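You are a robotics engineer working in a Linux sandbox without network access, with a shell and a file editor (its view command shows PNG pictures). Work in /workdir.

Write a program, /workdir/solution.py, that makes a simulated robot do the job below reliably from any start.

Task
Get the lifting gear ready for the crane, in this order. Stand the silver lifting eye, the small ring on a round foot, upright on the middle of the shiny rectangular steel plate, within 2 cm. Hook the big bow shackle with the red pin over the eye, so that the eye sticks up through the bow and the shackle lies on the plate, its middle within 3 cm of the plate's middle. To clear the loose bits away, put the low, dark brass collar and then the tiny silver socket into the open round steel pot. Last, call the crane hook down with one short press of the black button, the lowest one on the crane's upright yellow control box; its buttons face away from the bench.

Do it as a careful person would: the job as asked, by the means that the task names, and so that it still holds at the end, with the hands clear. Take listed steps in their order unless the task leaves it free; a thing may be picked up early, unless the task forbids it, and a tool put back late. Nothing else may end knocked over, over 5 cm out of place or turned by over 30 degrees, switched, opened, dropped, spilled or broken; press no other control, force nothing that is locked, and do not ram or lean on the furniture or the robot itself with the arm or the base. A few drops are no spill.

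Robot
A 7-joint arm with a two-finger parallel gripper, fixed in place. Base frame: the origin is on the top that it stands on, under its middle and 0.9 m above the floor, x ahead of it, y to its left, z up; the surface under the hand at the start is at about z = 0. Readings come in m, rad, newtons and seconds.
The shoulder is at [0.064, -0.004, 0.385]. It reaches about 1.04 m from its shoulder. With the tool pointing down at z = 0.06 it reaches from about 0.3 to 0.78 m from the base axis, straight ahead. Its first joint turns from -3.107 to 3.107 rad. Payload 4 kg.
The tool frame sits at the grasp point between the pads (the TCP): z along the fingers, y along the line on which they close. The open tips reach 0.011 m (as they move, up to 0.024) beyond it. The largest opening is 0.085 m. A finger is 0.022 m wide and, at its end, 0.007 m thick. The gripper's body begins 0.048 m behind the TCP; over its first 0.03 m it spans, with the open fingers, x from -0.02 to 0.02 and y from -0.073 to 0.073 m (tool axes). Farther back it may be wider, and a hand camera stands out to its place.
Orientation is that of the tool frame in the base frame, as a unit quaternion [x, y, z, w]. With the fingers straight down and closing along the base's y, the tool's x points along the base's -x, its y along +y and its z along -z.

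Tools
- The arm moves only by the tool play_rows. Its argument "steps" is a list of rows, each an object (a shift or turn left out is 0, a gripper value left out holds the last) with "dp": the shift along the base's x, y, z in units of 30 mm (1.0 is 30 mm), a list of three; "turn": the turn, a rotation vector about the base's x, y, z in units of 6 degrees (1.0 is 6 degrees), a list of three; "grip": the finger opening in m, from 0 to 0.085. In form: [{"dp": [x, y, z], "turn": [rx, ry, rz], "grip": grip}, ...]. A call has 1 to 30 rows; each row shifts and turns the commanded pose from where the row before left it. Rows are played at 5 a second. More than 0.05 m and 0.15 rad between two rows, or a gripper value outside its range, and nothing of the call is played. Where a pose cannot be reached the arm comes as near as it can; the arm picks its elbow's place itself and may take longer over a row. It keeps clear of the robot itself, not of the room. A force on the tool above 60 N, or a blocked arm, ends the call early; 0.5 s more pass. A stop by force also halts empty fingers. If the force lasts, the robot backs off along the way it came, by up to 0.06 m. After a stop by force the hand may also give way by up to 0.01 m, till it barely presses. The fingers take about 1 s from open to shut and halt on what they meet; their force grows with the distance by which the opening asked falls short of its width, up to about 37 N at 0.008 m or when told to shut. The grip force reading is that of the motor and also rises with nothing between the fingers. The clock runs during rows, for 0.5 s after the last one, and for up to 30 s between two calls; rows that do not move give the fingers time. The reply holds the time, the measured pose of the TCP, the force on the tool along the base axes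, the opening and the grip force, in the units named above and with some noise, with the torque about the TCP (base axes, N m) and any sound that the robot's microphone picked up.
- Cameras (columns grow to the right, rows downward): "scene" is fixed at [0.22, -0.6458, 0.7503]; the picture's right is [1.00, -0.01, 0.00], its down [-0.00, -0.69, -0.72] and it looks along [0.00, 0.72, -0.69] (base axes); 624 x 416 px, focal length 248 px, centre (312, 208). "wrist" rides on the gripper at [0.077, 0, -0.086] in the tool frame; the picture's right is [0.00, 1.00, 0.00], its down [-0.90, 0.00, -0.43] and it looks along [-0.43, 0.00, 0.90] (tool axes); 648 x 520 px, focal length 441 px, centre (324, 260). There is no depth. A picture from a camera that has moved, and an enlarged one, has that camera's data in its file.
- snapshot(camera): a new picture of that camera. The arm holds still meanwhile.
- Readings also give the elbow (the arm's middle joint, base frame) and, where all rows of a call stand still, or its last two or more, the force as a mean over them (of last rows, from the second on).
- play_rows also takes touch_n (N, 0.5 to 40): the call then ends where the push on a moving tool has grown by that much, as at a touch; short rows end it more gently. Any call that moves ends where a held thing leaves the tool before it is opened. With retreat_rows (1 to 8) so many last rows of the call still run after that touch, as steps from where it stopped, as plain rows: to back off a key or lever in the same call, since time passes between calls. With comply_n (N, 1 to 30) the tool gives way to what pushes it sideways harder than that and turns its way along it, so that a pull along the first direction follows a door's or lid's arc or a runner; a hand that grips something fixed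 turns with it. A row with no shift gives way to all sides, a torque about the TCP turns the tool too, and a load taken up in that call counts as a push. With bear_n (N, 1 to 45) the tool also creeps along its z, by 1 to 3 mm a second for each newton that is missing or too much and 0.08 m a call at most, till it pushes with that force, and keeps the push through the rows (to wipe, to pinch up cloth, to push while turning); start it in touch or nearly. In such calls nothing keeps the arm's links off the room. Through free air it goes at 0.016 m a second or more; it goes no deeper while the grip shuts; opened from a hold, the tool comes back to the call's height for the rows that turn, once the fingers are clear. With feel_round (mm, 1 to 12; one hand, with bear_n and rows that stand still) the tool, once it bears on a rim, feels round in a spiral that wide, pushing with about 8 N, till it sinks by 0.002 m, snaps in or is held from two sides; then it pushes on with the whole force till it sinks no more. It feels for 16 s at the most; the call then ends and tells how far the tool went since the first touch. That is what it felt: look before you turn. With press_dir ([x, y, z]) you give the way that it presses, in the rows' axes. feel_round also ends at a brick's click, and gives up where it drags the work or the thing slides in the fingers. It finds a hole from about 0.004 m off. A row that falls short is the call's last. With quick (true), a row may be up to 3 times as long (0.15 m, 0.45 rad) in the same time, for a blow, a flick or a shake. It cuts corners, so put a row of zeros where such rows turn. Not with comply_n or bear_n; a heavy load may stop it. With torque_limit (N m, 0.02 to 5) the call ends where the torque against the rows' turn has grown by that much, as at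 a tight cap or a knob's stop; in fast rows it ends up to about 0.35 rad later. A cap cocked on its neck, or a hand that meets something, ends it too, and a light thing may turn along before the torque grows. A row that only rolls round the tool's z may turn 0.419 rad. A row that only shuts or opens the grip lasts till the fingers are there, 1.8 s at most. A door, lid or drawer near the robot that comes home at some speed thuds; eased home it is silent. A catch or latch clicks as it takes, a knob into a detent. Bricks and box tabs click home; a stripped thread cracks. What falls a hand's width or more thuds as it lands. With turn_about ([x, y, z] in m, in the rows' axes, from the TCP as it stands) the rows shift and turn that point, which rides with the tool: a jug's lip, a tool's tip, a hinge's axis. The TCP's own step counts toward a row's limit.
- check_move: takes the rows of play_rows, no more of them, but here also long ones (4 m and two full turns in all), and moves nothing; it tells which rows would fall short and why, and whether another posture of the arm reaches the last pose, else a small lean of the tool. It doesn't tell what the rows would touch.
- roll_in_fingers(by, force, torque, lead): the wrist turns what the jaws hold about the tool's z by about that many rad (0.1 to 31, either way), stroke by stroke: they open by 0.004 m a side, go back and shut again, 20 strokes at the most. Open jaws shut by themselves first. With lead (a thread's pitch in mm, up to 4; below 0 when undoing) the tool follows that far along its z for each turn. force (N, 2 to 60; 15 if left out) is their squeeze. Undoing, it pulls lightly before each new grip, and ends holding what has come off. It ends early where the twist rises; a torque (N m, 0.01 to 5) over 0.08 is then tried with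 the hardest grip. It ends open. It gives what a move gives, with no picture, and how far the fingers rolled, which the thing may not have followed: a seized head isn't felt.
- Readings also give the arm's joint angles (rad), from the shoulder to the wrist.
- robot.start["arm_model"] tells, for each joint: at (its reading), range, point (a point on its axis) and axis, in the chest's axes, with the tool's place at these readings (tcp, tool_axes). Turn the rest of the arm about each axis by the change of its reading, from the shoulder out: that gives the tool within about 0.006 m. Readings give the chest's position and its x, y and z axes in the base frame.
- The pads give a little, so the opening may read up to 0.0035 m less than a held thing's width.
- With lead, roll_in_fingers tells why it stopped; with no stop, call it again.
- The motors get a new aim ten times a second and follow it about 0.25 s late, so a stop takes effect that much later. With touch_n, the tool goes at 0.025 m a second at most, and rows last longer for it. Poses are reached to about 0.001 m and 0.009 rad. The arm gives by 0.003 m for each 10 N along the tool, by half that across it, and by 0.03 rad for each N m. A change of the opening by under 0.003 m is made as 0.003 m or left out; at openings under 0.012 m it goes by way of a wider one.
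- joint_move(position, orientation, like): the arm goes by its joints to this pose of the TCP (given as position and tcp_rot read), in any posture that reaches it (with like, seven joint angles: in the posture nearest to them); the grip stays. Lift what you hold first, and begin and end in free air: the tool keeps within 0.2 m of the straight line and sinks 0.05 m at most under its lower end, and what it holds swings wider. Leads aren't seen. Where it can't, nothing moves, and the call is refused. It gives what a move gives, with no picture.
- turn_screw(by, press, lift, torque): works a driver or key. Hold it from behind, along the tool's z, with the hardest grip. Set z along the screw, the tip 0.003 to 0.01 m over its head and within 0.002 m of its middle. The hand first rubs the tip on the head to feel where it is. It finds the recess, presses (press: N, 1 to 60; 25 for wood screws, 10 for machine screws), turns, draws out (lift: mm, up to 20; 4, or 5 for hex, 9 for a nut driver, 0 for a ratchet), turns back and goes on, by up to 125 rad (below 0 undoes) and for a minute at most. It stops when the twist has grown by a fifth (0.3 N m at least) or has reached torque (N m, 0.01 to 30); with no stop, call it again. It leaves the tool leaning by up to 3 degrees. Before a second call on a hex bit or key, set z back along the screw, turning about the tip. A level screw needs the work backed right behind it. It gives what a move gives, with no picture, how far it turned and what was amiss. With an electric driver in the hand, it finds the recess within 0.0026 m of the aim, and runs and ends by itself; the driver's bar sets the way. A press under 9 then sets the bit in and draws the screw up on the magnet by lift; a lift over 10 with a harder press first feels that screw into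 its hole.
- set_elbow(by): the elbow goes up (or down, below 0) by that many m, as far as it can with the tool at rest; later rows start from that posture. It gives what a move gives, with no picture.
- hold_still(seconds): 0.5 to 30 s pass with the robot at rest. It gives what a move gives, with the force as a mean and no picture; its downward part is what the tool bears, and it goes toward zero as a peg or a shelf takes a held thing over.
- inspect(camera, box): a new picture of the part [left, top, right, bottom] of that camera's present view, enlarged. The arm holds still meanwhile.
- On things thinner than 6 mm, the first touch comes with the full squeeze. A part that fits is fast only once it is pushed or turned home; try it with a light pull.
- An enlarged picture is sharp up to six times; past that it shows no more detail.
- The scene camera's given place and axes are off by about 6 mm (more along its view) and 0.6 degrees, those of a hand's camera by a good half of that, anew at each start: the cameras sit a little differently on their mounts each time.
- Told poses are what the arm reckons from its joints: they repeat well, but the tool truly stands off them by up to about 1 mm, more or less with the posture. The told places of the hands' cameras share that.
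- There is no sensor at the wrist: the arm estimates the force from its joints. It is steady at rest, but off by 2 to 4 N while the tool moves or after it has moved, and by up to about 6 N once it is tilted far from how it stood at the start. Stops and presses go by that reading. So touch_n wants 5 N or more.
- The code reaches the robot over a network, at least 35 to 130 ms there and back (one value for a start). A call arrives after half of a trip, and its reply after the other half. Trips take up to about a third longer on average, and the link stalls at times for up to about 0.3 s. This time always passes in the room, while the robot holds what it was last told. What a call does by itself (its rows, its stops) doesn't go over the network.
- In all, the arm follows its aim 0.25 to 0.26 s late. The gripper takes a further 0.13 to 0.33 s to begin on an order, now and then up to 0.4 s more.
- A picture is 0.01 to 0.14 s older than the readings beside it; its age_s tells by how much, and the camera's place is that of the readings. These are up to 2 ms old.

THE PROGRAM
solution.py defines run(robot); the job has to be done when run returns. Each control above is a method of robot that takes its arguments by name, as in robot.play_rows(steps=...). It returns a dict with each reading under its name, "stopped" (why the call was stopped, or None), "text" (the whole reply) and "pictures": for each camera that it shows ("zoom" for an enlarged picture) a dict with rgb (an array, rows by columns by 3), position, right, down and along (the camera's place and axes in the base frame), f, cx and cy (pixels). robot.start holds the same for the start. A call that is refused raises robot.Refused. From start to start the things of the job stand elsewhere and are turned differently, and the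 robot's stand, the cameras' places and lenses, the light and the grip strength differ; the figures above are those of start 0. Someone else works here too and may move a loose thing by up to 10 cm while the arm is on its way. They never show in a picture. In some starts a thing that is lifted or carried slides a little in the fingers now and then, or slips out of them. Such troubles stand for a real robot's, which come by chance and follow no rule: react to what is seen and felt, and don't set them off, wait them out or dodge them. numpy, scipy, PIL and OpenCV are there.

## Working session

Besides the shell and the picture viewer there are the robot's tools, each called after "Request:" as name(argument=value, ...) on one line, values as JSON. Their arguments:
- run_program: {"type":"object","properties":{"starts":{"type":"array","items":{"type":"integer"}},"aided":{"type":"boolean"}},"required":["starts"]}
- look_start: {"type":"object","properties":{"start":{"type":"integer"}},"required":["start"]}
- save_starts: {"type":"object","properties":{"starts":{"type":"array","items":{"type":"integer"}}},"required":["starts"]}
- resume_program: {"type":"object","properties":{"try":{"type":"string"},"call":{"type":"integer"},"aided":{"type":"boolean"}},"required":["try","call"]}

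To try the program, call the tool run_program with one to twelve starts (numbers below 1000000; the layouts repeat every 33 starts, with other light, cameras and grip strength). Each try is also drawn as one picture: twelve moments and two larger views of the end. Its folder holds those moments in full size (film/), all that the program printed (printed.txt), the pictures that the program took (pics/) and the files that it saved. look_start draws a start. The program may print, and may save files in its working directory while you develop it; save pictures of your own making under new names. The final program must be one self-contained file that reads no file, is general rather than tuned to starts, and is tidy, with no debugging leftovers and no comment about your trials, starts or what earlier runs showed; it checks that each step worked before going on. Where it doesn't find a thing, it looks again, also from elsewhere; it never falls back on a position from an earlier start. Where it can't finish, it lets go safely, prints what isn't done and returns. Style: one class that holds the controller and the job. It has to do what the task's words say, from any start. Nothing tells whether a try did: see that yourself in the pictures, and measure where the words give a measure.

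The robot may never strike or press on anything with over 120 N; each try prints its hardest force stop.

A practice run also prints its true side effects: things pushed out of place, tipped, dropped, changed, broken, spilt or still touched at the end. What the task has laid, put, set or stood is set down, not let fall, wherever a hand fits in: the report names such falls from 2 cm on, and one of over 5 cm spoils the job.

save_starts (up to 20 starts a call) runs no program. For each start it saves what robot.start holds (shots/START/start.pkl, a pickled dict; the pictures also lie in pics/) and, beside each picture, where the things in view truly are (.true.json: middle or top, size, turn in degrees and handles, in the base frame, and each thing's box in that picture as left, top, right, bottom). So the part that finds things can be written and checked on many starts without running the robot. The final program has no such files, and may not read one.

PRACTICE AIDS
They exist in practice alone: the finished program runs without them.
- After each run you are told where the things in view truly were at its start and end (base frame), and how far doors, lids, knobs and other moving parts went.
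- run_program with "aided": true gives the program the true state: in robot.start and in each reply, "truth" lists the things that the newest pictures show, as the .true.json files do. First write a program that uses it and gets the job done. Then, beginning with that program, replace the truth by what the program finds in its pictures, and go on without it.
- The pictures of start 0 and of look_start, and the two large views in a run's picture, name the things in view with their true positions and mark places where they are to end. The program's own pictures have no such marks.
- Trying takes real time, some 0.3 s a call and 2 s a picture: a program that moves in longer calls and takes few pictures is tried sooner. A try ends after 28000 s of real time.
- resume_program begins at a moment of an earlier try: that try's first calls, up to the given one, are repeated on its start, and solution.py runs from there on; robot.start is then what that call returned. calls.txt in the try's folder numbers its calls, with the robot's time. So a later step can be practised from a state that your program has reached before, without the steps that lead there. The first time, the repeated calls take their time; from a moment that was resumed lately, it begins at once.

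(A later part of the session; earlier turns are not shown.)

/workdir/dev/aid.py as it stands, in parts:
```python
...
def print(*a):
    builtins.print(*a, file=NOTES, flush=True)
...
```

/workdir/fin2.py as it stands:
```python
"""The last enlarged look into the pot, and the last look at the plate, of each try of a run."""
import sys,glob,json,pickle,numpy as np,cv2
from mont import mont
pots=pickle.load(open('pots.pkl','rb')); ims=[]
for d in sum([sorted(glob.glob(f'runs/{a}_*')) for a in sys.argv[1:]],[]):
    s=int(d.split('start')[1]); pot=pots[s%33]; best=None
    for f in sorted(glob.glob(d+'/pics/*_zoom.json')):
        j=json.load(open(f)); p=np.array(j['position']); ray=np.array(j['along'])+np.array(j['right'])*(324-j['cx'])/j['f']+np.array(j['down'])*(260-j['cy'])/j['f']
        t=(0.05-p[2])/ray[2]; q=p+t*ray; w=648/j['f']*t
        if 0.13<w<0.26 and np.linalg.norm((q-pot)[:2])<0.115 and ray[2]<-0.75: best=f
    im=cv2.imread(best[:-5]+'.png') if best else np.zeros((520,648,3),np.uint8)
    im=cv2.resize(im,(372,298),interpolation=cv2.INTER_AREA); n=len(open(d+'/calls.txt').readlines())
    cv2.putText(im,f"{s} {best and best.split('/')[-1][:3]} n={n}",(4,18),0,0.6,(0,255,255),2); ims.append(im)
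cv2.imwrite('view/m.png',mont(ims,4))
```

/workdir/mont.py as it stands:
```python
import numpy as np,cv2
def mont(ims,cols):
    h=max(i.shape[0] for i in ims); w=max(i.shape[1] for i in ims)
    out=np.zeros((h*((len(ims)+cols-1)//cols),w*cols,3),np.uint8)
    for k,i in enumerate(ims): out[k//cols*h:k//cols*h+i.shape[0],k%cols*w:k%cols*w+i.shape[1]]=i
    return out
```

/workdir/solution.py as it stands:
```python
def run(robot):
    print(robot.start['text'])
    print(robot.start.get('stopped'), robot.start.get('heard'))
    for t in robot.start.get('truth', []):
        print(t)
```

Request:
resume_program(try="034_start5016", call=49)

```text
start 5016: the program ran to its end; ended at 87 s after 0 calls; force stops 0; side effects: none; picture: runs/037_start5016/film.png
truly, at the start (base frame, m): lifting eye middle [0.4, 0.403, 0.031], turned 78.0 degrees; jig plate middle [0.386, 0.151, 0.01], turned -49.0 degrees; big bow shackle middle [0.164, 0.246, 0.014], turned -45.0 degrees; brass collar middle [0.492, 0.349, 0.01], turned 125.0 degrees; oil pot middle [0.58, 0.512, 0.04], turned 130.0 degrees; socket middle [0.57, 0.114, 0.014], turned 60.0 degrees; crane hoist up button middle [0.743, 0.116, 0.23], slid to -0.0 (shut 0.0, open 0.005); crane emergency stop middle [0.762, 0.098, 0.31], slid to 0.0 (shut 0.0, open 0.012); micrometer middle [0.333, 0.443, 0.008], turned 42.0 degrees
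truly, at the end (base frame, m): lifting eye middle [0.431, 0.342, 0.031], turned 90.0 degrees; jig plate middle [0.386, 0.151, 0.01], turned -49.0 degrees; big bow shackle middle [0.164, 0.246, 0.014], turned -45.0 degrees; brass collar middle [0.492, 0.349, 0.01], turned 125.0 degrees; oil pot middle [0.58, 0.512, 0.04], turned 130.0 degrees; socket middle [0.57, 0.114, 0.014], turned 60.0 degrees; micrometer middle [0.333, 0.443, 0.008], turned 42.0 degrees; crane hoist up button middle [0.743, 0.116, 0.23], slid to -0.0 (shut 0.0, open 0.005); crane emergency stop middle [0.762, 0.098, 0.31], slid to 0.0 (shut 0.0, open 0.012); paste tin middle [0.205, 0.672, 0.035], turned 42.0 degrees
truly, parts that move: crane hoist up button slides from 0 (shut) to 5 (open) mm: -0 at the start, -0 to -0 on the way, -0 at the end; crane emergency stop slides from 0 (shut) to 12 (open) mm: 0 at the start, 0 to 0 on the way, 0 at the end; dot marker stylus slides from 0 (shut) to 58 (open) mm: 0 at the start, 0 to 0 on the way, 0 at the end; dot marker power switch turns from 0 (shut) to 90 (open) degrees: 0 at the start, 0 to 0 on the way, 0 at the end
time: 86.9
position: [0.4134, 0.3086, 0.1633]
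tcp_rot: [0.666, 0.746, 0.002, 0.0]
force: [-0.8, 0.7, 0.4]
torque: [-0.11, -0.12, -0.02]
opening: 0.0
grasp_force: 26.6
joint angles: [0.496, 0.714, -0.337, 1.749, 0.328, 0.731, 0.681]
elbow: [0.303, 0.125, 0.7041]
joints allow a turn about the tool's z of: [4.887, -2.967]
chest position: [0.0, 0.0001, 0.3846]
chest axes: [[1.0, 0.0, 0.0], [0.0, 1.0, 0.0], [0.0, 0.0, 1.0]]
heard: thud
stopped in row 7: the held thing left the tool; the commanded pose is now the measured one
stopped in row 7: the held thing left the tool; the commanded pose is now the measured one thud
```

```bash
cd /workdir && cp final_solution_backup.py solution.py && md5sum solution.py && python - <<'E'
import glob,cv2,numpy as np
from mont import mont
ims=[]
for d in sorted(glob.glob('runs/034_*')):
    fs=sorted(glob.glob(d+'/film/*.png'))
    for f in (fs[-2],fs[-1]):
        im=cv2.resize(cv2.imread(f),(300,200),interpolation=cv2.INTER_AREA)
        cv2.putText(im,d[-4:]+' '+f.split('_')[-1][:-4],(100,190),0,0.5,(0,255,255),2); ims.append(im)
cv2.imwrite('view/m.png',mont(ims,6))
E
```

```text
75e704ec72b222d541040c251e554aa3  solution.py
```

View /workdir/view/m.png

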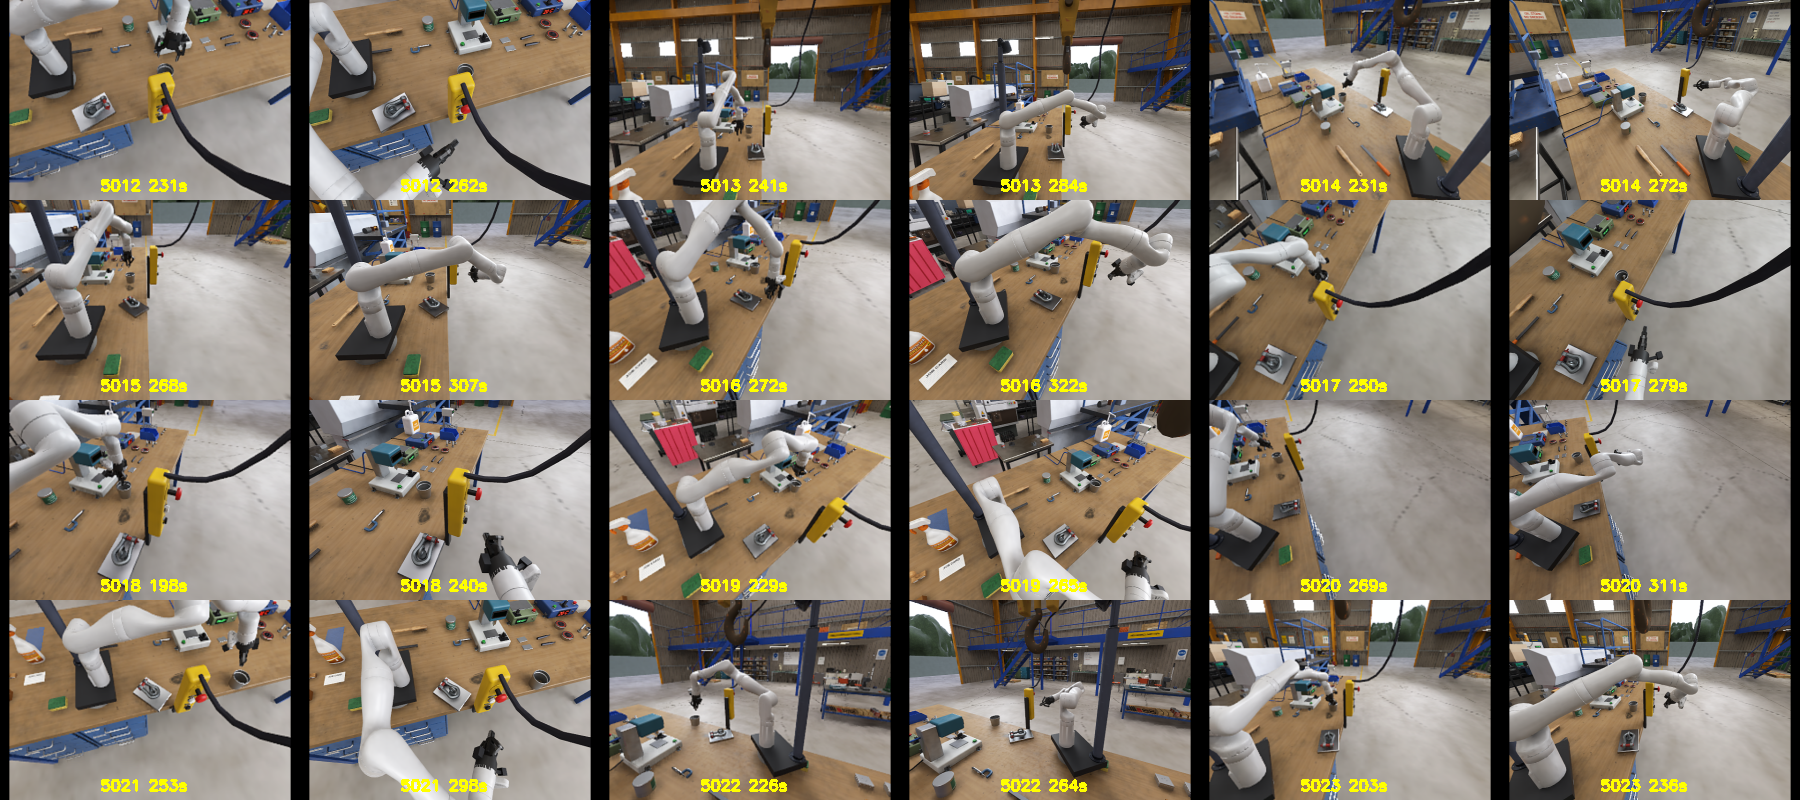

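Request:
run_program(starts=[5024,5025,5026,5027,5028,5029,5030,5031,5032,5033,5034,5035])

```text
start 5024: the program ran to its end; ended at 315 s after 205 calls; force stops 0; side effects: none; picture: runs/038_start5024/film.png
truly, at the start (base frame, m): lifting eye middle [0.486, -0.027, 0.031], turned -46.0 degrees; jig plate middle [0.326, -0.274, 0.01], turned -173.0 degrees; big bow shackle middle [0.315, 0.025, 0.014], turned -90.0 degrees; brass collar middle [0.517, 0.07, 0.01], turned -26.0 degrees; oil pot middle [0.891, -0.219, 0.04], turned 81.0 degrees; socket middle [0.473, -0.266, 0.014], turned -164.0 degrees; crane hoist down button middle [0.558, -0.444, 0.16], slid to -0.0 (shut 0.0, open 0.005); micrometer middle [0.466, 0.144, 0.008], turned -3.0 degrees; paste tin middle [0.57, 0.33, 0.035], turned -3.0 degrees; dot marker stylus middle [0.83, 0.12, 0.174], slid to 0.0 (shut 0.0, open 0.058); dot marker mark button middle [0.745, 0.055, 0.059], slid to -0.0 (shut 0.0, open 0.005); wire brush middle [0.25, 0.35, 0.02], turned 0.0 degrees
truly, at the end (base frame, m): lifting eye middle [0.327, -0.275, 0.051], turned -172.0 degrees; jig plate middle [0.326, -0.274, 0.01], turned -173.0 degrees; big bow shackle middle [0.341, -0.274, 0.034], turned -172.0 degrees; brass collar middle [0.91, -0.221, 0.016], turned -67.0 degrees; oil pot middle [0.899, -0.221, 0.04], turned 81.0 degrees; crane hoist down button middle [0.558, -0.444, 0.16], slid to -0.0 (shut 0.0, open 0.005); crane hoist up button middle [0.558, -0.444, 0.23], slid to -0.0 (shut 0.0, open 0.005); crane emergency stop middle [0.558, -0.47, 0.31], slid to 0.0 (shut 0.0, open 0.012)
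truly, parts that move: crane hoist down button slides from 0 (shut) to 5 (open) mm: -0 at the start, -0 to -0 on the way, -0 at the end; dot marker stylus slides from 0 (shut) to 58 (open) mm: 0 at the start, 0 to 0 on the way, 0 at the end; dot marker mark button slides from 0 (shut) to 5 (open) mm: -0 at the start, -0 to -0 on the way, -0 at the end; crane emergency stop slides from 0 (shut) to 12 (open) mm: 0 at the start, 0 to 0 on the way, 0 at the end; crane hoist up button slides from 0 (shut) to 5 (open) mm: -0 at the start, -0 to -0 on the way, -0 at the end; dot marker power switch turns from 0 (shut) to 90 (open) degrees: 0 at the start, 0 to 0 on the way, 0 at the end; main bench gauge drawer slides from 0 (shut) to 400 (open) mm: 0 at the start, 0 to 0 on the way, 0 at the end

start 5025: the program ran to its end; ended at 300 s after 194 calls; force stops 0; side effects: none; picture: runs/038_start5025/film.png
truly, at the start (base frame, m): lifting eye middle [0.519, -0.113, 0.031], turned -163.0 degrees; jig plate middle [0.19, -0.201, 0.01], turned 88.0 degrees; big bow shackle middle [0.372, -0.038, 0.014], turned -90.0 degrees; brass collar middle [0.596, 0.081, 0.01], turned 108.0 degrees; oil pot middle [0.693, -0.223, 0.04], turned -142.0 degrees; socket middle [0.815, -0.264, 0.014], turned 20.0 degrees; crane hoist down button middle [0.558, -0.494, 0.16], slid to -0.0 (shut 0.0, open 0.005); micrometer middle [0.498, 0.177, 0.008], turned -3.0 degrees; dot marker stylus middle [0.83, 0.07, 0.174], slid to 0.0 (shut 0.0, open 0.058); dot marker mark button middle [0.745, 0.005, 0.059], slid to -0.0 (shut 0.0, open 0.005); paste tin middle [0.57, 0.28, 0.035], turned -3.0 degrees
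truly, at the end (base frame, m): lifting eye middle [0.191, -0.201, 0.051], turned 88.0 degrees; jig plate middle [0.19, -0.201, 0.01], turned 88.0 degrees; big bow shackle middle [0.19, -0.215, 0.034], turned 89.0 degrees; oil pot middle [0.693, -0.223, 0.04], turned -142.0 degrees; crane hoist down button middle [0.558, -0.494, 0.16], slid to -0.0 (shut 0.0, open 0.005); crane hoist up button middle [0.558, -0.494, 0.23], slid to -0.0 (shut 0.0, open 0.005); crane emergency stop middle [0.558, -0.52, 0.31], slid to 0.0 (shut 0.0, open 0.012)
truly, parts that move: crane hoist down button slides from 0 (shut) to 5 (open) mm: -0 at the start, -0 to -0 on the way, -0 at the end; dot marker stylus slides from 0 (shut) to 58 (open) mm: 0 at the start, 0 to 0 on the way, 0 at the end; dot marker mark button slides from 0 (shut) to 5 (open) mm: -0 at the start, -0 to -0 on the way, -0 at the end; crane emergency stop slides from 0 (shut) to 12 (open) mm: 0 at the start, 0 to 0 on the way, 0 at the end; crane hoist up button slides from 0 (shut) to 5 (open) mm: -0 at the start, -0 to -0 on the way, -0 at the end; dot marker power switch turns from 0 (shut) to 90 (open) degrees: 0 at the start, 0 to 0 on the way, 0 at the end; main bench gauge drawer slides from 0 (shut) to 400 (open) mm: 0 at the start, 0 to 0 on the way, 0 at the end; main bench drill drawer slides from 0 (shut) to 400 (open) mm: 0 at the start, 0 to 0 on the way, 0 at the end

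start 5026: the program ran to its end; ended at 348 s after 224 calls; force stops 0; side effects: none; picture: runs/038_start5026/film.png
truly, at the start (base frame, m): lifting eye middle [0.498, -0.035, 0.031], turned 67.0 degrees; jig plate middle [0.238, -0.305, 0.01], turned 24.0 degrees; big bow shackle middle [0.381, -0.117, 0.014], turned -135.0 degrees; brass collar middle [0.396, -0.39, 0.01], turned 153.0 degrees; oil pot middle [0.63, -0.631, 0.04], turned -131.0 degrees; socket middle [0.47, -0.401, 0.014], turned -49.0 degrees; crane emergency stop middle [0.169, -0.55, 0.31], slid to 0.0 (shut 0.0, open 0.012)
truly, at the end (base frame, m): lifting eye middle [0.24, -0.304, 0.051], turned 22.0 degrees; jig plate middle [0.238, -0.305, 0.01], turned 24.0 degrees; big bow shackle middle [0.251, -0.298, 0.034], turned -158.0 degrees; oil pot middle [0.63, -0.634, 0.04], turned -132.0 degrees; crane hoist down button middle [0.187, -0.531, 0.16], slid to -0.0 (shut 0.0, open 0.005); crane hoist up button middle [0.187, -0.531, 0.23], slid to -0.0 (shut 0.0, open 0.005); crane emergency stop middle [0.169, -0.55, 0.31], slid to 0.0 (shut 0.0, open 0.012)
truly, parts that move: crane emergency stop slides from 0 (shut) to 12 (open) mm: 0 at the start, 0 to 0 on the way, 0 at the end; dot marker mark button slides from 0 (shut) to 5 (open) mm: -0 at the start, -0 to -0 on the way, -0 at the end; dot marker stylus slides from 0 (shut) to 58 (open) mm: 0 at the start, 0 to 0 on the way, 0 at the end; crane hoist down button slides from 0 (shut) to 5 (open) mm: -0 at the start, -0 to -0 on the way, -0 at the end; crane hoist up button slides from 0 (shut) to 5 (open) mm: -0 at the start, -0 to -0 on the way, -0 at the end; dot marker power switch turns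 from 0 (shut) to 90 (open) degrees: 0 at the start, 0 to 0 on the way, 0 at the end

start 5027: the program ran to its end; ended at 335 s after 206 calls; force stops 0; side effects: none; picture: runs/038_start5027/film.png
truly, at the start (base frame, m): lifting eye middle [0.381, 0.452, 0.031], turned 4.0 degrees; jig plate middle [0.504, 0.252, 0.01], turned -114.0 degrees; big bow shackle middle [0.261, 0.129, 0.014], turned -45.0 degrees; brass collar middle [0.344, 0.289, 0.01], turned -71.0 degrees; oil pot middle [0.638, 0.526, 0.04], turned -164.0 degrees; socket middle [0.558, 0.124, 0.014], turned 82.0 degrees; crane hoist down button middle [0.743, 0.116, 0.16], slid to -0.0 (shut 0.0, open 0.005); micrometer middle [0.31, 0.513, 0.008], turned 42.0 degrees; wire brush middle [-0.035, 0.46, 0.02], turned 45.0 degrees; paste tin middle [0.205, 0.672, 0.035], turned 42.0 degrees; hand file middle [0.0, 0.283, 0.011], turned 42.0 degrees
truly, at the end (base frame, m): lifting eye middle [0.503, 0.251, 0.051], turned -114.0 degrees; jig plate middle [0.504, 0.252, 0.01], turned -114.0 degrees; big bow shackle middle [0.508, 0.261, 0.034], turned -114.0 degrees; oil pot middle [0.64, 0.527, 0.04], turned -163.0 degrees; crane hoist down button middle [0.743, 0.116, 0.16], slid to -0.0 (shut 0.0, open 0.005); crane hoist up button middle [0.743, 0.116, 0.23], slid to -0.0 (shut 0.0, open 0.005); crane emergency stop middle [0.762, 0.098, 0.31], slid to 0.0 (shut 0.0, open 0.012)
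truly, parts that move: crane hoist down button slides from 0 (shut) to 5 (open) mm: -0 at the start, -0 to -0 on the way, -0 at the end; crane hoist up button slides from 0 (shut) to 5 (open) mm: -0 at the start, -0 to -0 on the way, -0 at the end; crane emergency stop slides from 0 (shut) to 12 (open) mm: 0 at the start, 0 to 0 on the way, 0 at the end; dot marker stylus slides from 0 (shut) to 58 (open) mm: 0 at the start, 0 to 0 on the way, 0 at the end; dot marker power switch turns from 0 (shut) to 90 (open) degrees: 0 at the start, 0 to 0 on the way, 0 at the end; main bench gauge drawer slides from 0 (shut) to 400 (open) mm: 0 at the start, 0 to 0 on the way, 0 at the end; main bench drill drawer slides from 0 (shut) to 400 (open) mm: 0 at the start, 0 to 0 on the way, 0 at the end; dot marker mark button slides from 0 (shut) to 5 (open) mm: -0 at the start, -0 to -0 on the way, -0 at the end

start 5028: the program ran to its end; ended at 424 s after 290 calls; force stops 0; side effects: none; picture: runs/038_start5028/film.png
truly, at the start (base frame, m): lifting eye middle [0.357, 0.202, 0.031], turned -53.0 degrees; jig plate middle [0.263, -0.25, 0.01], turned -4.0 degrees; big bow shackle middle [0.33, -0.074, 0.014], turned -90.0 degrees; brass collar middle [0.474, -0.012, 0.01], turned 122.0 degrees; oil pot middle [0.688, -0.291, 0.04], turned 11.0 degrees; socket middle [0.746, -0.139, 0.014], turned 177.0 degrees; crane hoist down button middle [0.558, -0.494, 0.16], slid to -0.0 (shut 0.0, open 0.005); crane hoist up button middle [0.558, -0.494, 0.23], slid to -0.0 (shut 0.0, open 0.005); crane emergency stop middle [0.558, -0.52, 0.31], slid to 0.0 (shut 0.0, open 0.012); dot marker mark button middle [0.745, 0.005, 0.059], slid to -0.0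 (shut 0.0, open 0.005)
truly, at the end (base frame, m): lifting eye middle [0.261, -0.25, 0.051], turned 177.0 degrees; jig plate middle [0.263, -0.25, 0.01], turned -4.0 degrees; big bow shackle middle [0.272, -0.25, 0.034], turned 177.0 degrees; oil pot middle [0.688, -0.291, 0.04], turned 11.0 degrees; crane hoist down button middle [0.558, -0.494, 0.16], slid to -0.0 (shut 0.0, open 0.005); crane hoist up button middle [0.558, -0.494, 0.23], slid to -0.0 (shut 0.0, open 0.005); crane emergency stop middle [0.558, -0.52, 0.31], slid to 0.0 (shut 0.0, open 0.012)
truly, parts that move: crane hoist down button slides from 0 (shut) to 5 (open) mm: -0 at the start, -0 to -0 on the way, -0 at the end; crane hoist up button slides from 0 (shut) to 5 (open) mm: -0 at the start, -0 to -0 on the way, -0 at the end; crane emergency stop slides from 0 (shut) to 12 (open) mm: 0 at the start, 0 to 0 on the way, 0 at the end; dot marker mark button slides from 0 (shut) to 5 (open) mm: -0 at the start, -0 to -0 on the way, -0 at the end; dot marker stylus slides from 0 (shut) to 58 (open) mm: 0 at the start, 0 to 0 on the way, 0 at the end; dot marker power switch turns from 0 (shut) to 90 (open) degrees: 0 at the start, 0 to 0 on the way, 0 at the end; main bench gauge drawer slides from 0 (shut) to 400 (open) mm: 0 at the start, 0 to 0 on the way, 0 at the end

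start 5029: the program ran to its end; ended at 353 s after 230 calls; force stops 0; side effects: none; picture: runs/038_start5029/film.png
truly, at the start (base frame, m): lifting eye middle [0.366, -0.176, 0.031], turned 52.0 degrees; jig plate middle [0.231, -0.27, 0.01], turned 52.0 degrees; big bow shackle middle [0.362, -0.021, 0.014], turned -135.0 degrees; brass collar middle [0.424, -0.198, 0.01], turned 39.0 degrees; oil pot middle [0.696, -0.578, 0.04], turned -56.0 degrees; socket middle [0.542, -0.522, 0.014], turned -44.0 degrees; crane hoist down button middle [0.187, -0.531, 0.16], slid to -0.0 (shut 0.0, open 0.005); micrometer middle [0.643, -0.157, 0.008], turned -48.0 degrees; dot marker stylus middle [0.778, -0.325, 0.174], slid to 0.0 (shut 0.0, open 0.058); dot marker mark button middle [0.672, -0.311, 0.059], slid to -0.0 (shut 0.0, open 0.005); paste tin middle [0.742, 0.007, 0.035], turned -48.0 degrees
truly, at the end (base frame, m): lifting eye middle [0.233, -0.27, 0.051], turned 52.0 degrees; jig plate middle [0.231, -0.27, 0.01], turned 52.0 degrees; big bow shackle middle [0.241, -0.26, 0.034], turned -128.0 degrees; brass collar middle [0.707, -0.592, 0.016], turned 9.0 degrees; oil pot middle [0.699, -0.581, 0.04], turned -56.0 degrees; socket middle [0.716, -0.562, 0.02], turned -117.0 degrees; crane hoist down button middle [0.187, -0.531, 0.16], slid to -0.0 (shut 0.0, open 0.005); crane hoist up button middle [0.187, -0.531, 0.23], slid to -0.0 (shut 0.0, open 0.005); crane emergency stop middle [0.169, -0.55, 0.31], slid to 0.0 (shut 0.0, open 0.012)
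truly, parts that move: crane hoist down button slides from 0 (shut) to 5 (open) mm: -0 at the start, -0 to -0 on the way, -0 at the end; dot marker stylus slides from 0 (shut) to 58 (open) mm: 0 at the start, 0 to 0 on the way, 0 at the end; dot marker mark button slides from 0 (shut) to 5 (open) mm: -0 at the start, -0 to -0 on the way, -0 at the end; crane hoist up button slides from 0 (shut) to 5 (open) mm: -0 at the start, -0 to -0 on the way, -0 at the end; crane emergency stop slides from 0 (shut) to 12 (open) mm: 0 at the start, 0 to 0 on the way, 0 at the end; dot marker power switch turns from 0 (shut) to 90 (open) degrees: 0 at the start, 0 to 0 on the way, 0 at the end; main bench gauge drawer slides from 0 (shut) to 400 (open) mm: 0 at the start, 0 to 0 on the way, 0 at the end; demagnetiser power switch turns from 0 (shut) to 90 (open) degrees: 90 at the start, 90 to 90 on the way, 90 at the end

start 5030: the program ran to its end; ended at 295 s after 171 calls; force stops 0; side effects: none; picture: runs/038_start5030/film.png
truly, at the start (base frame, m): lifting eye middle [0.284, 0.566, 0.031], turned 135.0 degrees; jig plate middle [0.37, 0.33, 0.01], turned 142.0 degrees; big bow shackle middle [0.058, 0.348, 0.014], turned -45.0 degrees; brass collar middle [0.557, 0.674, 0.01], turned -57.0 degrees; oil pot middle [0.701, 0.592, 0.04], turned -5.0 degrees; socket middle [0.491, 0.619, 0.014], turned -139.0 degrees; dot marker mark button middle [0.311, 0.672, 0.059], slid to -0.0 (shut 0.0, open 0.005)
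truly, at the end (base frame, m): lifting eye middle [0.368, 0.331, 0.051], turned -38.0 degrees; jig plate middle [0.37, 0.33, 0.01], turned 142.0 degrees; big bow shackle middle [0.361, 0.337, 0.034], turned -37.0 degrees; brass collar middle [0.704, 0.607, 0.022], turned 106.0 degrees; oil pot middle [0.701, 0.592, 0.04], turned -4.0 degrees; socket middle [0.707, 0.572, 0.014], turned -86.0 degrees; crane hoist down button middle [0.531, 0.187, 0.16], slid to -0.0 (shut 0.0, open 0.005); crane hoist up button middle [0.531, 0.187, 0.23], slid to -0.0 (shut 0.0, open 0.005); crane emergency stop middle [0.55, 0.168, 0.31], slid to 0.0 (shut 0.0, open 0.012)
truly, parts that move: dot marker mark button slides from 0 (shut) to 5 (open) mm: -0 at the start, -0 to -0 on the way, -0 at the end; crane emergency stop slides from 0 (shut) to 12 (open) mm: 0 at the start, 0 to 0 on the way, 0 at the end; crane hoist up button slides from 0 (shut) to 5 (open) mm: -0 at the start, -0 to -0 on the way, -0 at the end; dot marker power switch turns from 0 (shut) to 90 (open) degrees: 0 at the start, 0 to 0 on the way, 0 at the end; crane hoist down button slides from 0 (shut) to 5 (open) mm: -0 at the start, -0 to -0 on the way, -0 at the end

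start 5031: the program ran to its end; ended at 365 s after 235 calls; force stops 0; side effects: none; picture: runs/038_start5031/film.png
truly, at the start (base frame, m): lifting eye middle [0.469, -0.043, 0.031], turned 91.0 degrees; jig plate middle [0.206, -0.22, 0.01], turned 87.0 degrees; big bow shackle middle [0.3, 0.048, 0.014], turned -90.0 degrees; brass collar middle [0.692, 0.003, 0.01], turned -3.0 degrees; oil pot middle [0.693, -0.282, 0.04], turned -176.0 degrees; socket middle [0.536, -0.285, 0.014], turned 51.0 degrees; crane hoist down button middle [0.608, -0.444, 0.16], slid to -0.0 (shut 0.0, open 0.005); crane hoist up button middle [0.608, -0.444, 0.23], slid to -0.0 (shut 0.0, open 0.005); crane emergency stop middle [0.608, -0.47, 0.31], slid to 0.0 (shut 0.0, open 0.012)
truly, at the end (base frame, m): lifting eye middle [0.206, -0.222, 0.051], turned 88.0 degrees; jig plate middle [0.206, -0.22, 0.01], turned 87.0 degrees; big bow shackle middle [0.206, -0.21, 0.034], turned -93.0 degrees; oil pot middle [0.693, -0.282, 0.04], turned -176.0 degrees; crane hoist down button middle [0.608, -0.444, 0.16], slid to -0.0 (shut 0.0, open 0.005); crane hoist up button middle [0.608, -0.444, 0.23], slid to -0.0 (shut 0.0, open 0.005); crane emergency stop middle [0.608, -0.47, 0.31], slid to 0.0 (shut 0.0, open 0.012)
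truly, parts that move: crane hoist down button slides from 0 (shut) to 5 (open) mm: -0 at the start, -0 to -0 on the way, -0 at the end; crane hoist up button slides from 0 (shut) to 5 (open) mm: -0 at the start, -0 to -0 on the way, -0 at the end; crane emergency stop slides from 0 (shut) to 12 (open) mm: 0 at the start, 0 to 0 on the way, 0 at the end; dot marker mark button slides from 0 (shut) to 5 (open) mm: -0 at the start, -0 to -0 on the way, -0 at the end; dot marker stylus slides from 0 (shut) to 58 (open) mm: 0 at the start, 0 to 0 on the way, 0 at the end; dot marker power switch turns from 0 (shut) to 90 (open) degrees: 0 at the start, 0 to 0 on the way, 0 at the end; main bench gauge drawer slides from 0 (shut) to 400 (open) mm: 0 at the start, 0 to 0 on the way, 0 at the end; main bench drill drawer slides from 0 (shut) to 400 (open) mm: 0 at the start, 0 to 0 on the way, 0 at the end

start 5032: the program ran to its end; ended at 256 s after 157 calls; force stops 0; side effects: none; picture: runs/038_start5032/film.png
truly, at the start (base frame, m): lifting eye middle [0.494, -0.041, 0.031], turned -68.0 degrees; jig plate middle [0.383, -0.259, 0.01], turned -60.0 degrees; big bow shackle middle [0.329, -0.009, 0.014], turned -135.0 degrees; brass collar middle [0.472, -0.58, 0.01], turned -152.0 degrees; oil pot middle [0.718, -0.495, 0.04], turned 102.0 degrees; socket middle [0.605, -0.408, 0.014], turned -87.0 degrees; crane hoist down button middle [0.187, -0.531, 0.16], slid to -0.0 (shut 0.0, open 0.005); micrometer middle [0.6, -0.113, 0.008], turned -48.0 degrees
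truly, at the end (base frame, m): lifting eye middle [0.382, -0.26, 0.051], turned 120.0 degrees; jig plate middle [0.383, -0.259, 0.01], turned -60.0 degrees; big bow shackle middle [0.376, -0.249, 0.034], turned -59.0 degrees; brass collar middle [0.733, -0.51, 0.016], turned 43.0 degrees; oil pot middle [0.722, -0.499, 0.04], turned 103.0 degrees; crane hoist down button middle [0.187, -0.531, 0.16], slid to -0.0 (shut 0.0, open 0.005); crane hoist up button middle [0.187, -0.531, 0.23], slid to -0.0 (shut 0.0, open 0.005); crane emergency stop middle [0.169, -0.55, 0.31], slid to 0.0 (shut 0.0, open 0.012)
truly, parts that move: crane hoist down button slides from 0 (shut) to 5 (open) mm: -0 at the start, -0 to -0 on the way, -0 at the end; crane hoist up button slides from 0 (shut) to 5 (open) mm: -0 at the start, -0 to -0 on the way, -0 at the end; crane emergency stop slides from 0 (shut) to 12 (open) mm: 0 at the start, 0 to 0 on the way, 0 at the end; dot marker mark button slides from 0 (shut) to 5 (open) mm: -0 at the start, -0 to -0 on the way, -0 at the end; dot marker stylus slides from 0 (shut) to 58 (open) mm: 0 at the start, 0 to 0 on the way, 0 at the end; dot marker power switch turns from 0 (shut) to 90 (open) degrees: 0 at the start, 0 to 0 on the way, 0 at the end; main bench gauge drawer slides from 0 (shut) to 400 (open) mm: 0 at the start, 0 to 0 on the way, 0 at the end; demagnetiser power switch turns from 0 (shut) to 90 (open) degrees: 90 at the start, 90 to 90 on the way, 90 at the end

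start 5033: the program ran to its end; ended at 340 s after 178 calls; force stops 0; side effects: none; picture: runs/038_start5033/film.png
truly, at the start (base frame, m): lifting eye middle [0.413, 0.316, 0.031], turned -36.0 degrees; jig plate middle [0.391, -0.07, 0.01], turned -6.0 degrees; big bow shackle middle [0.201, 0.233, 0.014], turned -90.0 degrees; brass collar middle [0.598, -0.096, 0.01], turned -132.0 degrees; oil pot middle [0.638, 0.13, 0.04], turned 105.0 degrees; socket middle [0.672, 0.034, 0.014], turned 163.0 degrees; dot marker stylus middle [0.78, 0.32, 0.174], slid to 0.0 (shut 0.0, open 0.058); micrometer middle [0.448, 0.244, 0.008], turned -3.0 degrees; dot marker mark button middle [0.695, 0.255, 0.059], slid to -0.0 (shut 0.0, open 0.005); paste tin middle [0.52, 0.53, 0.035], turned -3.0 degrees
truly, at the end (base frame, m): lifting eye middle [0.392, -0.069, 0.051], turned -6.0 degrees; jig plate middle [0.391, -0.07, 0.01], turned -6.0 degrees; big bow shackle middle [0.407, -0.071, 0.034], turned 175.0 degrees; oil pot middle [0.641, 0.128, 0.04], turned 108.0 degrees; crane hoist down button middle [0.508, -0.244, 0.16], slid to -0.0 (shut 0.0, open 0.005); crane hoist up button middle [0.508, -0.244, 0.23], slid to -0.0 (shut 0.0, open 0.005); crane emergency stop middle [0.508, -0.27, 0.31], slid to 0.0 (shut 0.0, open 0.012)
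truly, parts that move: dot marker stylus slides from 0 (shut) to 58 (open) mm: 0 at the start, 0 to 0 on the way, 0 at the end; dot marker mark button slides from 0 (shut) to 5 (open) mm: -0 at the start, -0 to -0 on the way, -0 at the end; crane emergency stop slides from 0 (shut) to 12 (open) mm: 0 at the start, 0 to 0 on the way, 0 at the end; crane hoist down button slides from 0 (shut) to 5 (open) mm: -0 at the start, -0 to -0 on the way, -0 at the end; crane hoist up button slides from 0 (shut) to 5 (open) mm: -0 at the start, -0 to -0 on the way, -0 at the end; dot marker power switch turns from 0 (shut) to 90 (open) degrees: 0 at the start, 0 to 0 on the way, 0 at the end

start 5034: the program ran to its end; ended at 444 s after 287 calls; force stops 0; side effects: none; picture: runs/038_start5034/film.png
truly, at the start (base frame, m): lifting eye middle [0.557, 0.007, 0.031], turned 73.0 degrees; jig plate middle [0.342, -0.29, 0.01], turned 141.0 degrees; big bow shackle middle [0.422, 0.003, 0.014], turned -90.0 degrees; brass collar middle [0.533, -0.245, 0.01], turned 47.0 degrees; oil pot middle [0.792, -0.136, 0.04], turned -130.0 degrees; socket middle [0.691, -0.225, 0.014], turned 113.0 degrees; crane hoist down button middle [0.558, -0.494, 0.16], slid to -0.0 (shut 0.0, open 0.005); crane emergency stop middle [0.558, -0.52, 0.31], slid to 0.0 (shut 0.0, open 0.012); crane hoist up button middle [0.558, -0.494, 0.23], slid to -0.0 (shut 0.0, open 0.005)
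truly, at the end (base frame, m): lifting eye middle [0.344, -0.29, 0.051], turned 140.0 degrees; jig plate middle [0.342, -0.29, 0.01], turned 141.0 degrees; big bow shackle middle [0.335, -0.282, 0.034], turned -40.0 degrees; oil pot middle [0.793, -0.136, 0.04], turned -130.0 degrees; crane hoist down button middle [0.558, -0.494, 0.16], slid to -0.0 (shut 0.0, open 0.005); crane hoist up button middle [0.558, -0.494, 0.23], slid to -0.0 (shut 0.0, open 0.005); crane emergency stop middle [0.558, -0.52, 0.31], slid to 0.0 (shut 0.0, open 0.012)
truly, parts that move: crane hoist down button slides from 0 (shut) to 5 (open) mm: -0 at the start, -0 to -0 on the way, -0 at the end; crane emergency stop slides from 0 (shut) to 12 (open) mm: 0 at the start, 0 to 0 on the way, 0 at the end; crane hoist up button slides from 0 (shut) to 5 (open) mm: -0 at the start, -0 to -0 on the way, -0 at the end; dot marker mark button slides from 0 (shut) to 5 (open) mm: -0 at the start, -0 to -0 on the way, -0 at the end; dot marker stylus slides from 0 (shut) to 58 (open) mm: 0 at the start, 0 to 0 on the way, 0 at the end; dot marker power switch turns from 0 (shut) to 90 (open) degrees: 0 at the start, 0 to 0 on the way, 0 at the end; main bench gauge drawer slides from 0 (shut) to 400 (open) mm: 0 at the start, 0 to 0 on the way, 0 at the end

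start 5035: the program ran to its end; ended at 369 s after 226 calls; force stops 0; side effects: none; picture: runs/038_start5035/film.png
truly, at the start (base frame, m): lifting eye middle [0.33, 0.299, 0.031], turned 80.0 degrees; jig plate middle [0.297, 0.008, 0.01], turned 108.0 degrees; big bow shackle middle [0.179, 0.261, 0.014], turned -45.0 degrees; brass collar middle [0.431, 0.53, 0.01], turned -65.0 degrees; oil pot middle [0.471, 0.151, 0.04], turned -125.0 degrees; socket middle [0.574, 0.434, 0.014], turned -17.0 degrees; crane hoist down button middle [0.743, 0.116, 0.16], slid to -0.0 (shut 0.0, open 0.005); crane emergency stop middle [0.762, 0.098, 0.31], slid to 0.0 (shut 0.0, open 0.012); crane hoist up button middle [0.743, 0.116, 0.23], slid to -0.0 (shut 0.0, open 0.005)
truly, at the end (base frame, m): lifting eye middle [0.298, 0.009, 0.051], turned -72.0 degrees; jig plate middle [0.297, 0.008, 0.01], turned 108.0 degrees; big bow shackle middle [0.297, 0.021, 0.035], turned -79.0 degrees; oil pot middle [0.472, 0.15, 0.04], turned -126.0 degrees; crane hoist down button middle [0.743, 0.116, 0.16], slid to -0.0 (shut 0.0, open 0.005); crane hoist up button middle [0.743, 0.116, 0.23], slid to -0.0 (shut 0.0, open 0.005); crane emergency stop middle [0.762, 0.098, 0.31], slid to 0.0 (shut 0.0, open 0.012)
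truly, parts that move: crane hoist down button slides from 0 (shut) to 5 (open) mm: -0 at the start, -0 to -0 on the way, -0 at the end; crane emergency stop slides from 0 (shut) to 12 (open) mm: 0 at the start, 0 to 0 on the way, 0 at the end; crane hoist up button slides from 0 (shut) to 5 (open) mm: -0 at the start, -0 to -0 on the way, -0 at the end; dot marker mark button slides from 0 (shut) to 5 (open) mm: -0 at the start, -0 to -0 on the way, -0 at the end; dot marker stylus slides from 0 (shut) to 58 (open) mm: 0 at the start, 0 to 0 on the way, 0 at the end; main bench gauge drawer slides from 0 (shut) to 400 (open) mm: 0 at the start, 0 to 0 on the way, 0 at the end; main bench drill drawer slides from 0 (shut) to 400 (open) mm: 0 at the start, 0 to 0 on the way, 0 at the end; dot marker power switch turns from 0 (shut) to 90 (open) degrees: 0 at the start, 0 to 0 on the way, 0 at the end
```

```bash
cd /workdir && md5sum solution.py final_solution_backup.py && for d in runs/038_*; do echo "$d printed:[$(cat $d/printed.txt 2>/dev/null | head -3)] holds: $(grep hold_still $d/calls.txt | cut -d' ' -f1 | tr '\n' ' ')"; done; OMP_NUM_THREADS=1 python fin2.py 038
```

```text
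75e704ec72b222d541040c251e554aa3  solution.py
75e704ec72b222d541040c251e554aa3  final_solution_backup.py
runs/038_start5024 printed:[] holds: 119 
runs/038_start5025 printed:[] holds: 108 
runs/038_start5026 printed:[] holds: 142 171 
runs/038_start5027 printed:[] holds: 66 121 
runs/038_start5028 printed:[] holds: 71 132 158 183 237 
runs/038_start5029 printed:[] holds: 54 173 
runs/038_start5030 printed:[] holds: 
runs/038_start5031 printed:[] holds: 52 77 125 
runs/038_start5032 printed:[] holds: 
runs/038_start5033 printed:[] holds: 
runs/038_start5034 printed:[] holds: 40 74 118 139 200 
runs/038_start5035 printed:[] holds: 46 143 
```

View /workdir/view/m.png

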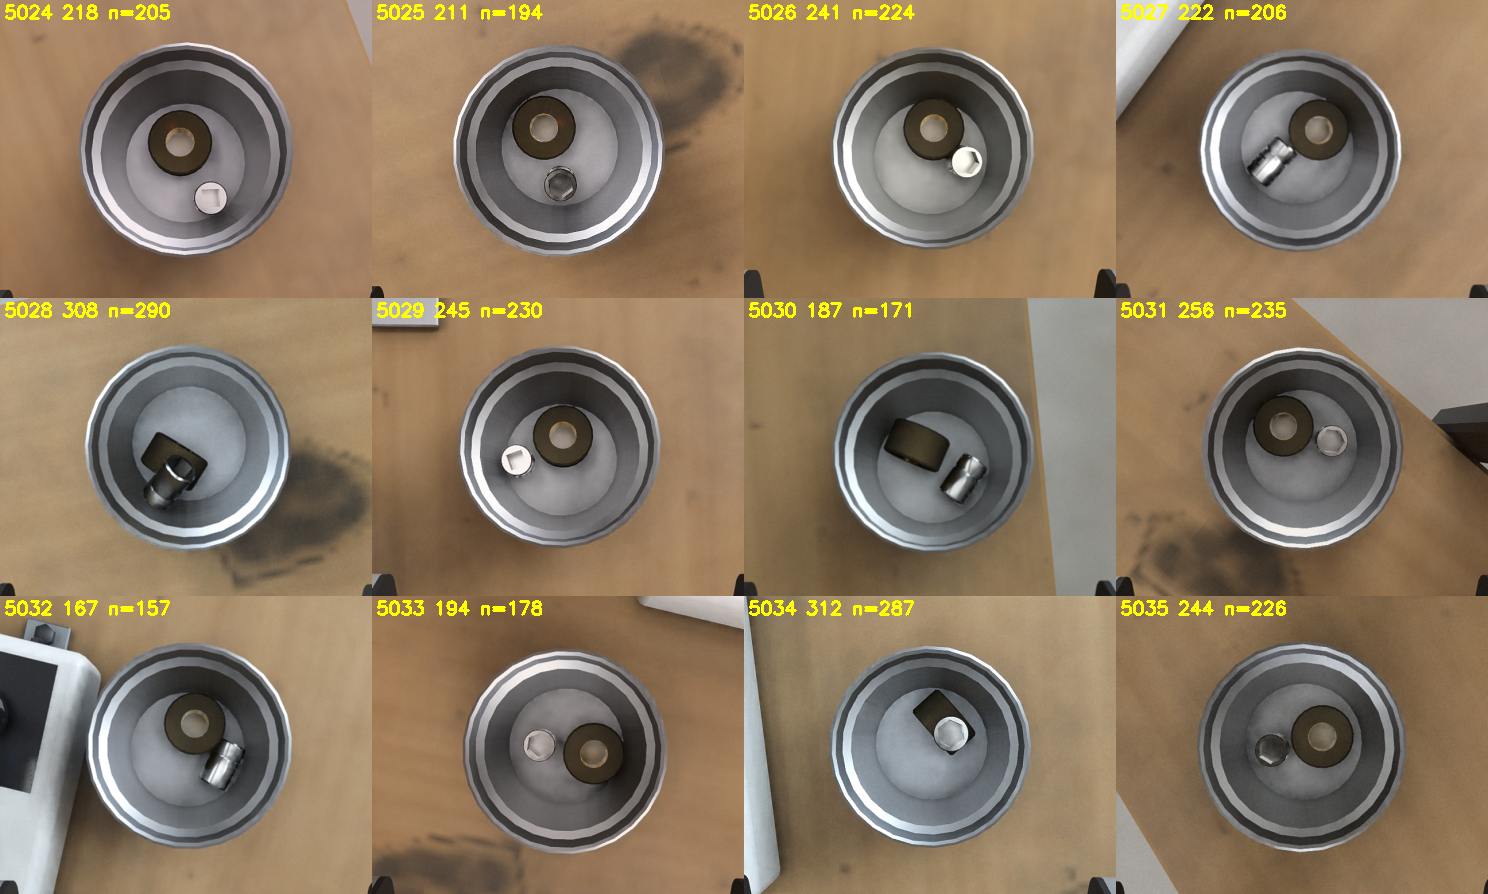

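```bash
cd /workdir && cat > setb.py <<'E'
"""The last picture before and the first after each recovery of the tries of a run."""
import sys,glob,cv2,numpy as np
from mont import mont
ims=[]
for d in sum([sorted(glob.glob(f'runs/{a}_*')) for a in sys.argv[1:]],[]):
    calls=[l.split() for l in open(d+'/calls.txt') if l.split()[0].isdigit()]
    pics=[f for f in sorted(glob.glob(d+'/pics/*.png')) if not f.split('/')[-1].startswith('000')]
    shots=[int(c[0]) for c in calls if c[-1] in('snapshot','inspect')]
    if len(shots)!=len(pics): print(d,len(shots),len(pics))
    for c in calls:
        if c[-1]=='hold_still':
            n=int(c[0]); k=np.searchsorted(shots,n)
            b=[f for f in pics[:k] if 'wrist' in f][-1]; a=[f for f in pics[k:] if 'wrist' in f][0]
            for f,t in((b,'before'),(a,'after')):
                im=cv2.resize(cv2.imread(f),(190,152),interpolation=cv2.INTER_AREA)
                cv2.putText(im,f'{d[-4:]} {n} {t}',(3,13),0,0.45,(0,255,255),1); ims.append(im)
cv2.imwrite('view/m.png',mont(ims,8))
E
python setb.py 038
```

```text
(no output)
```

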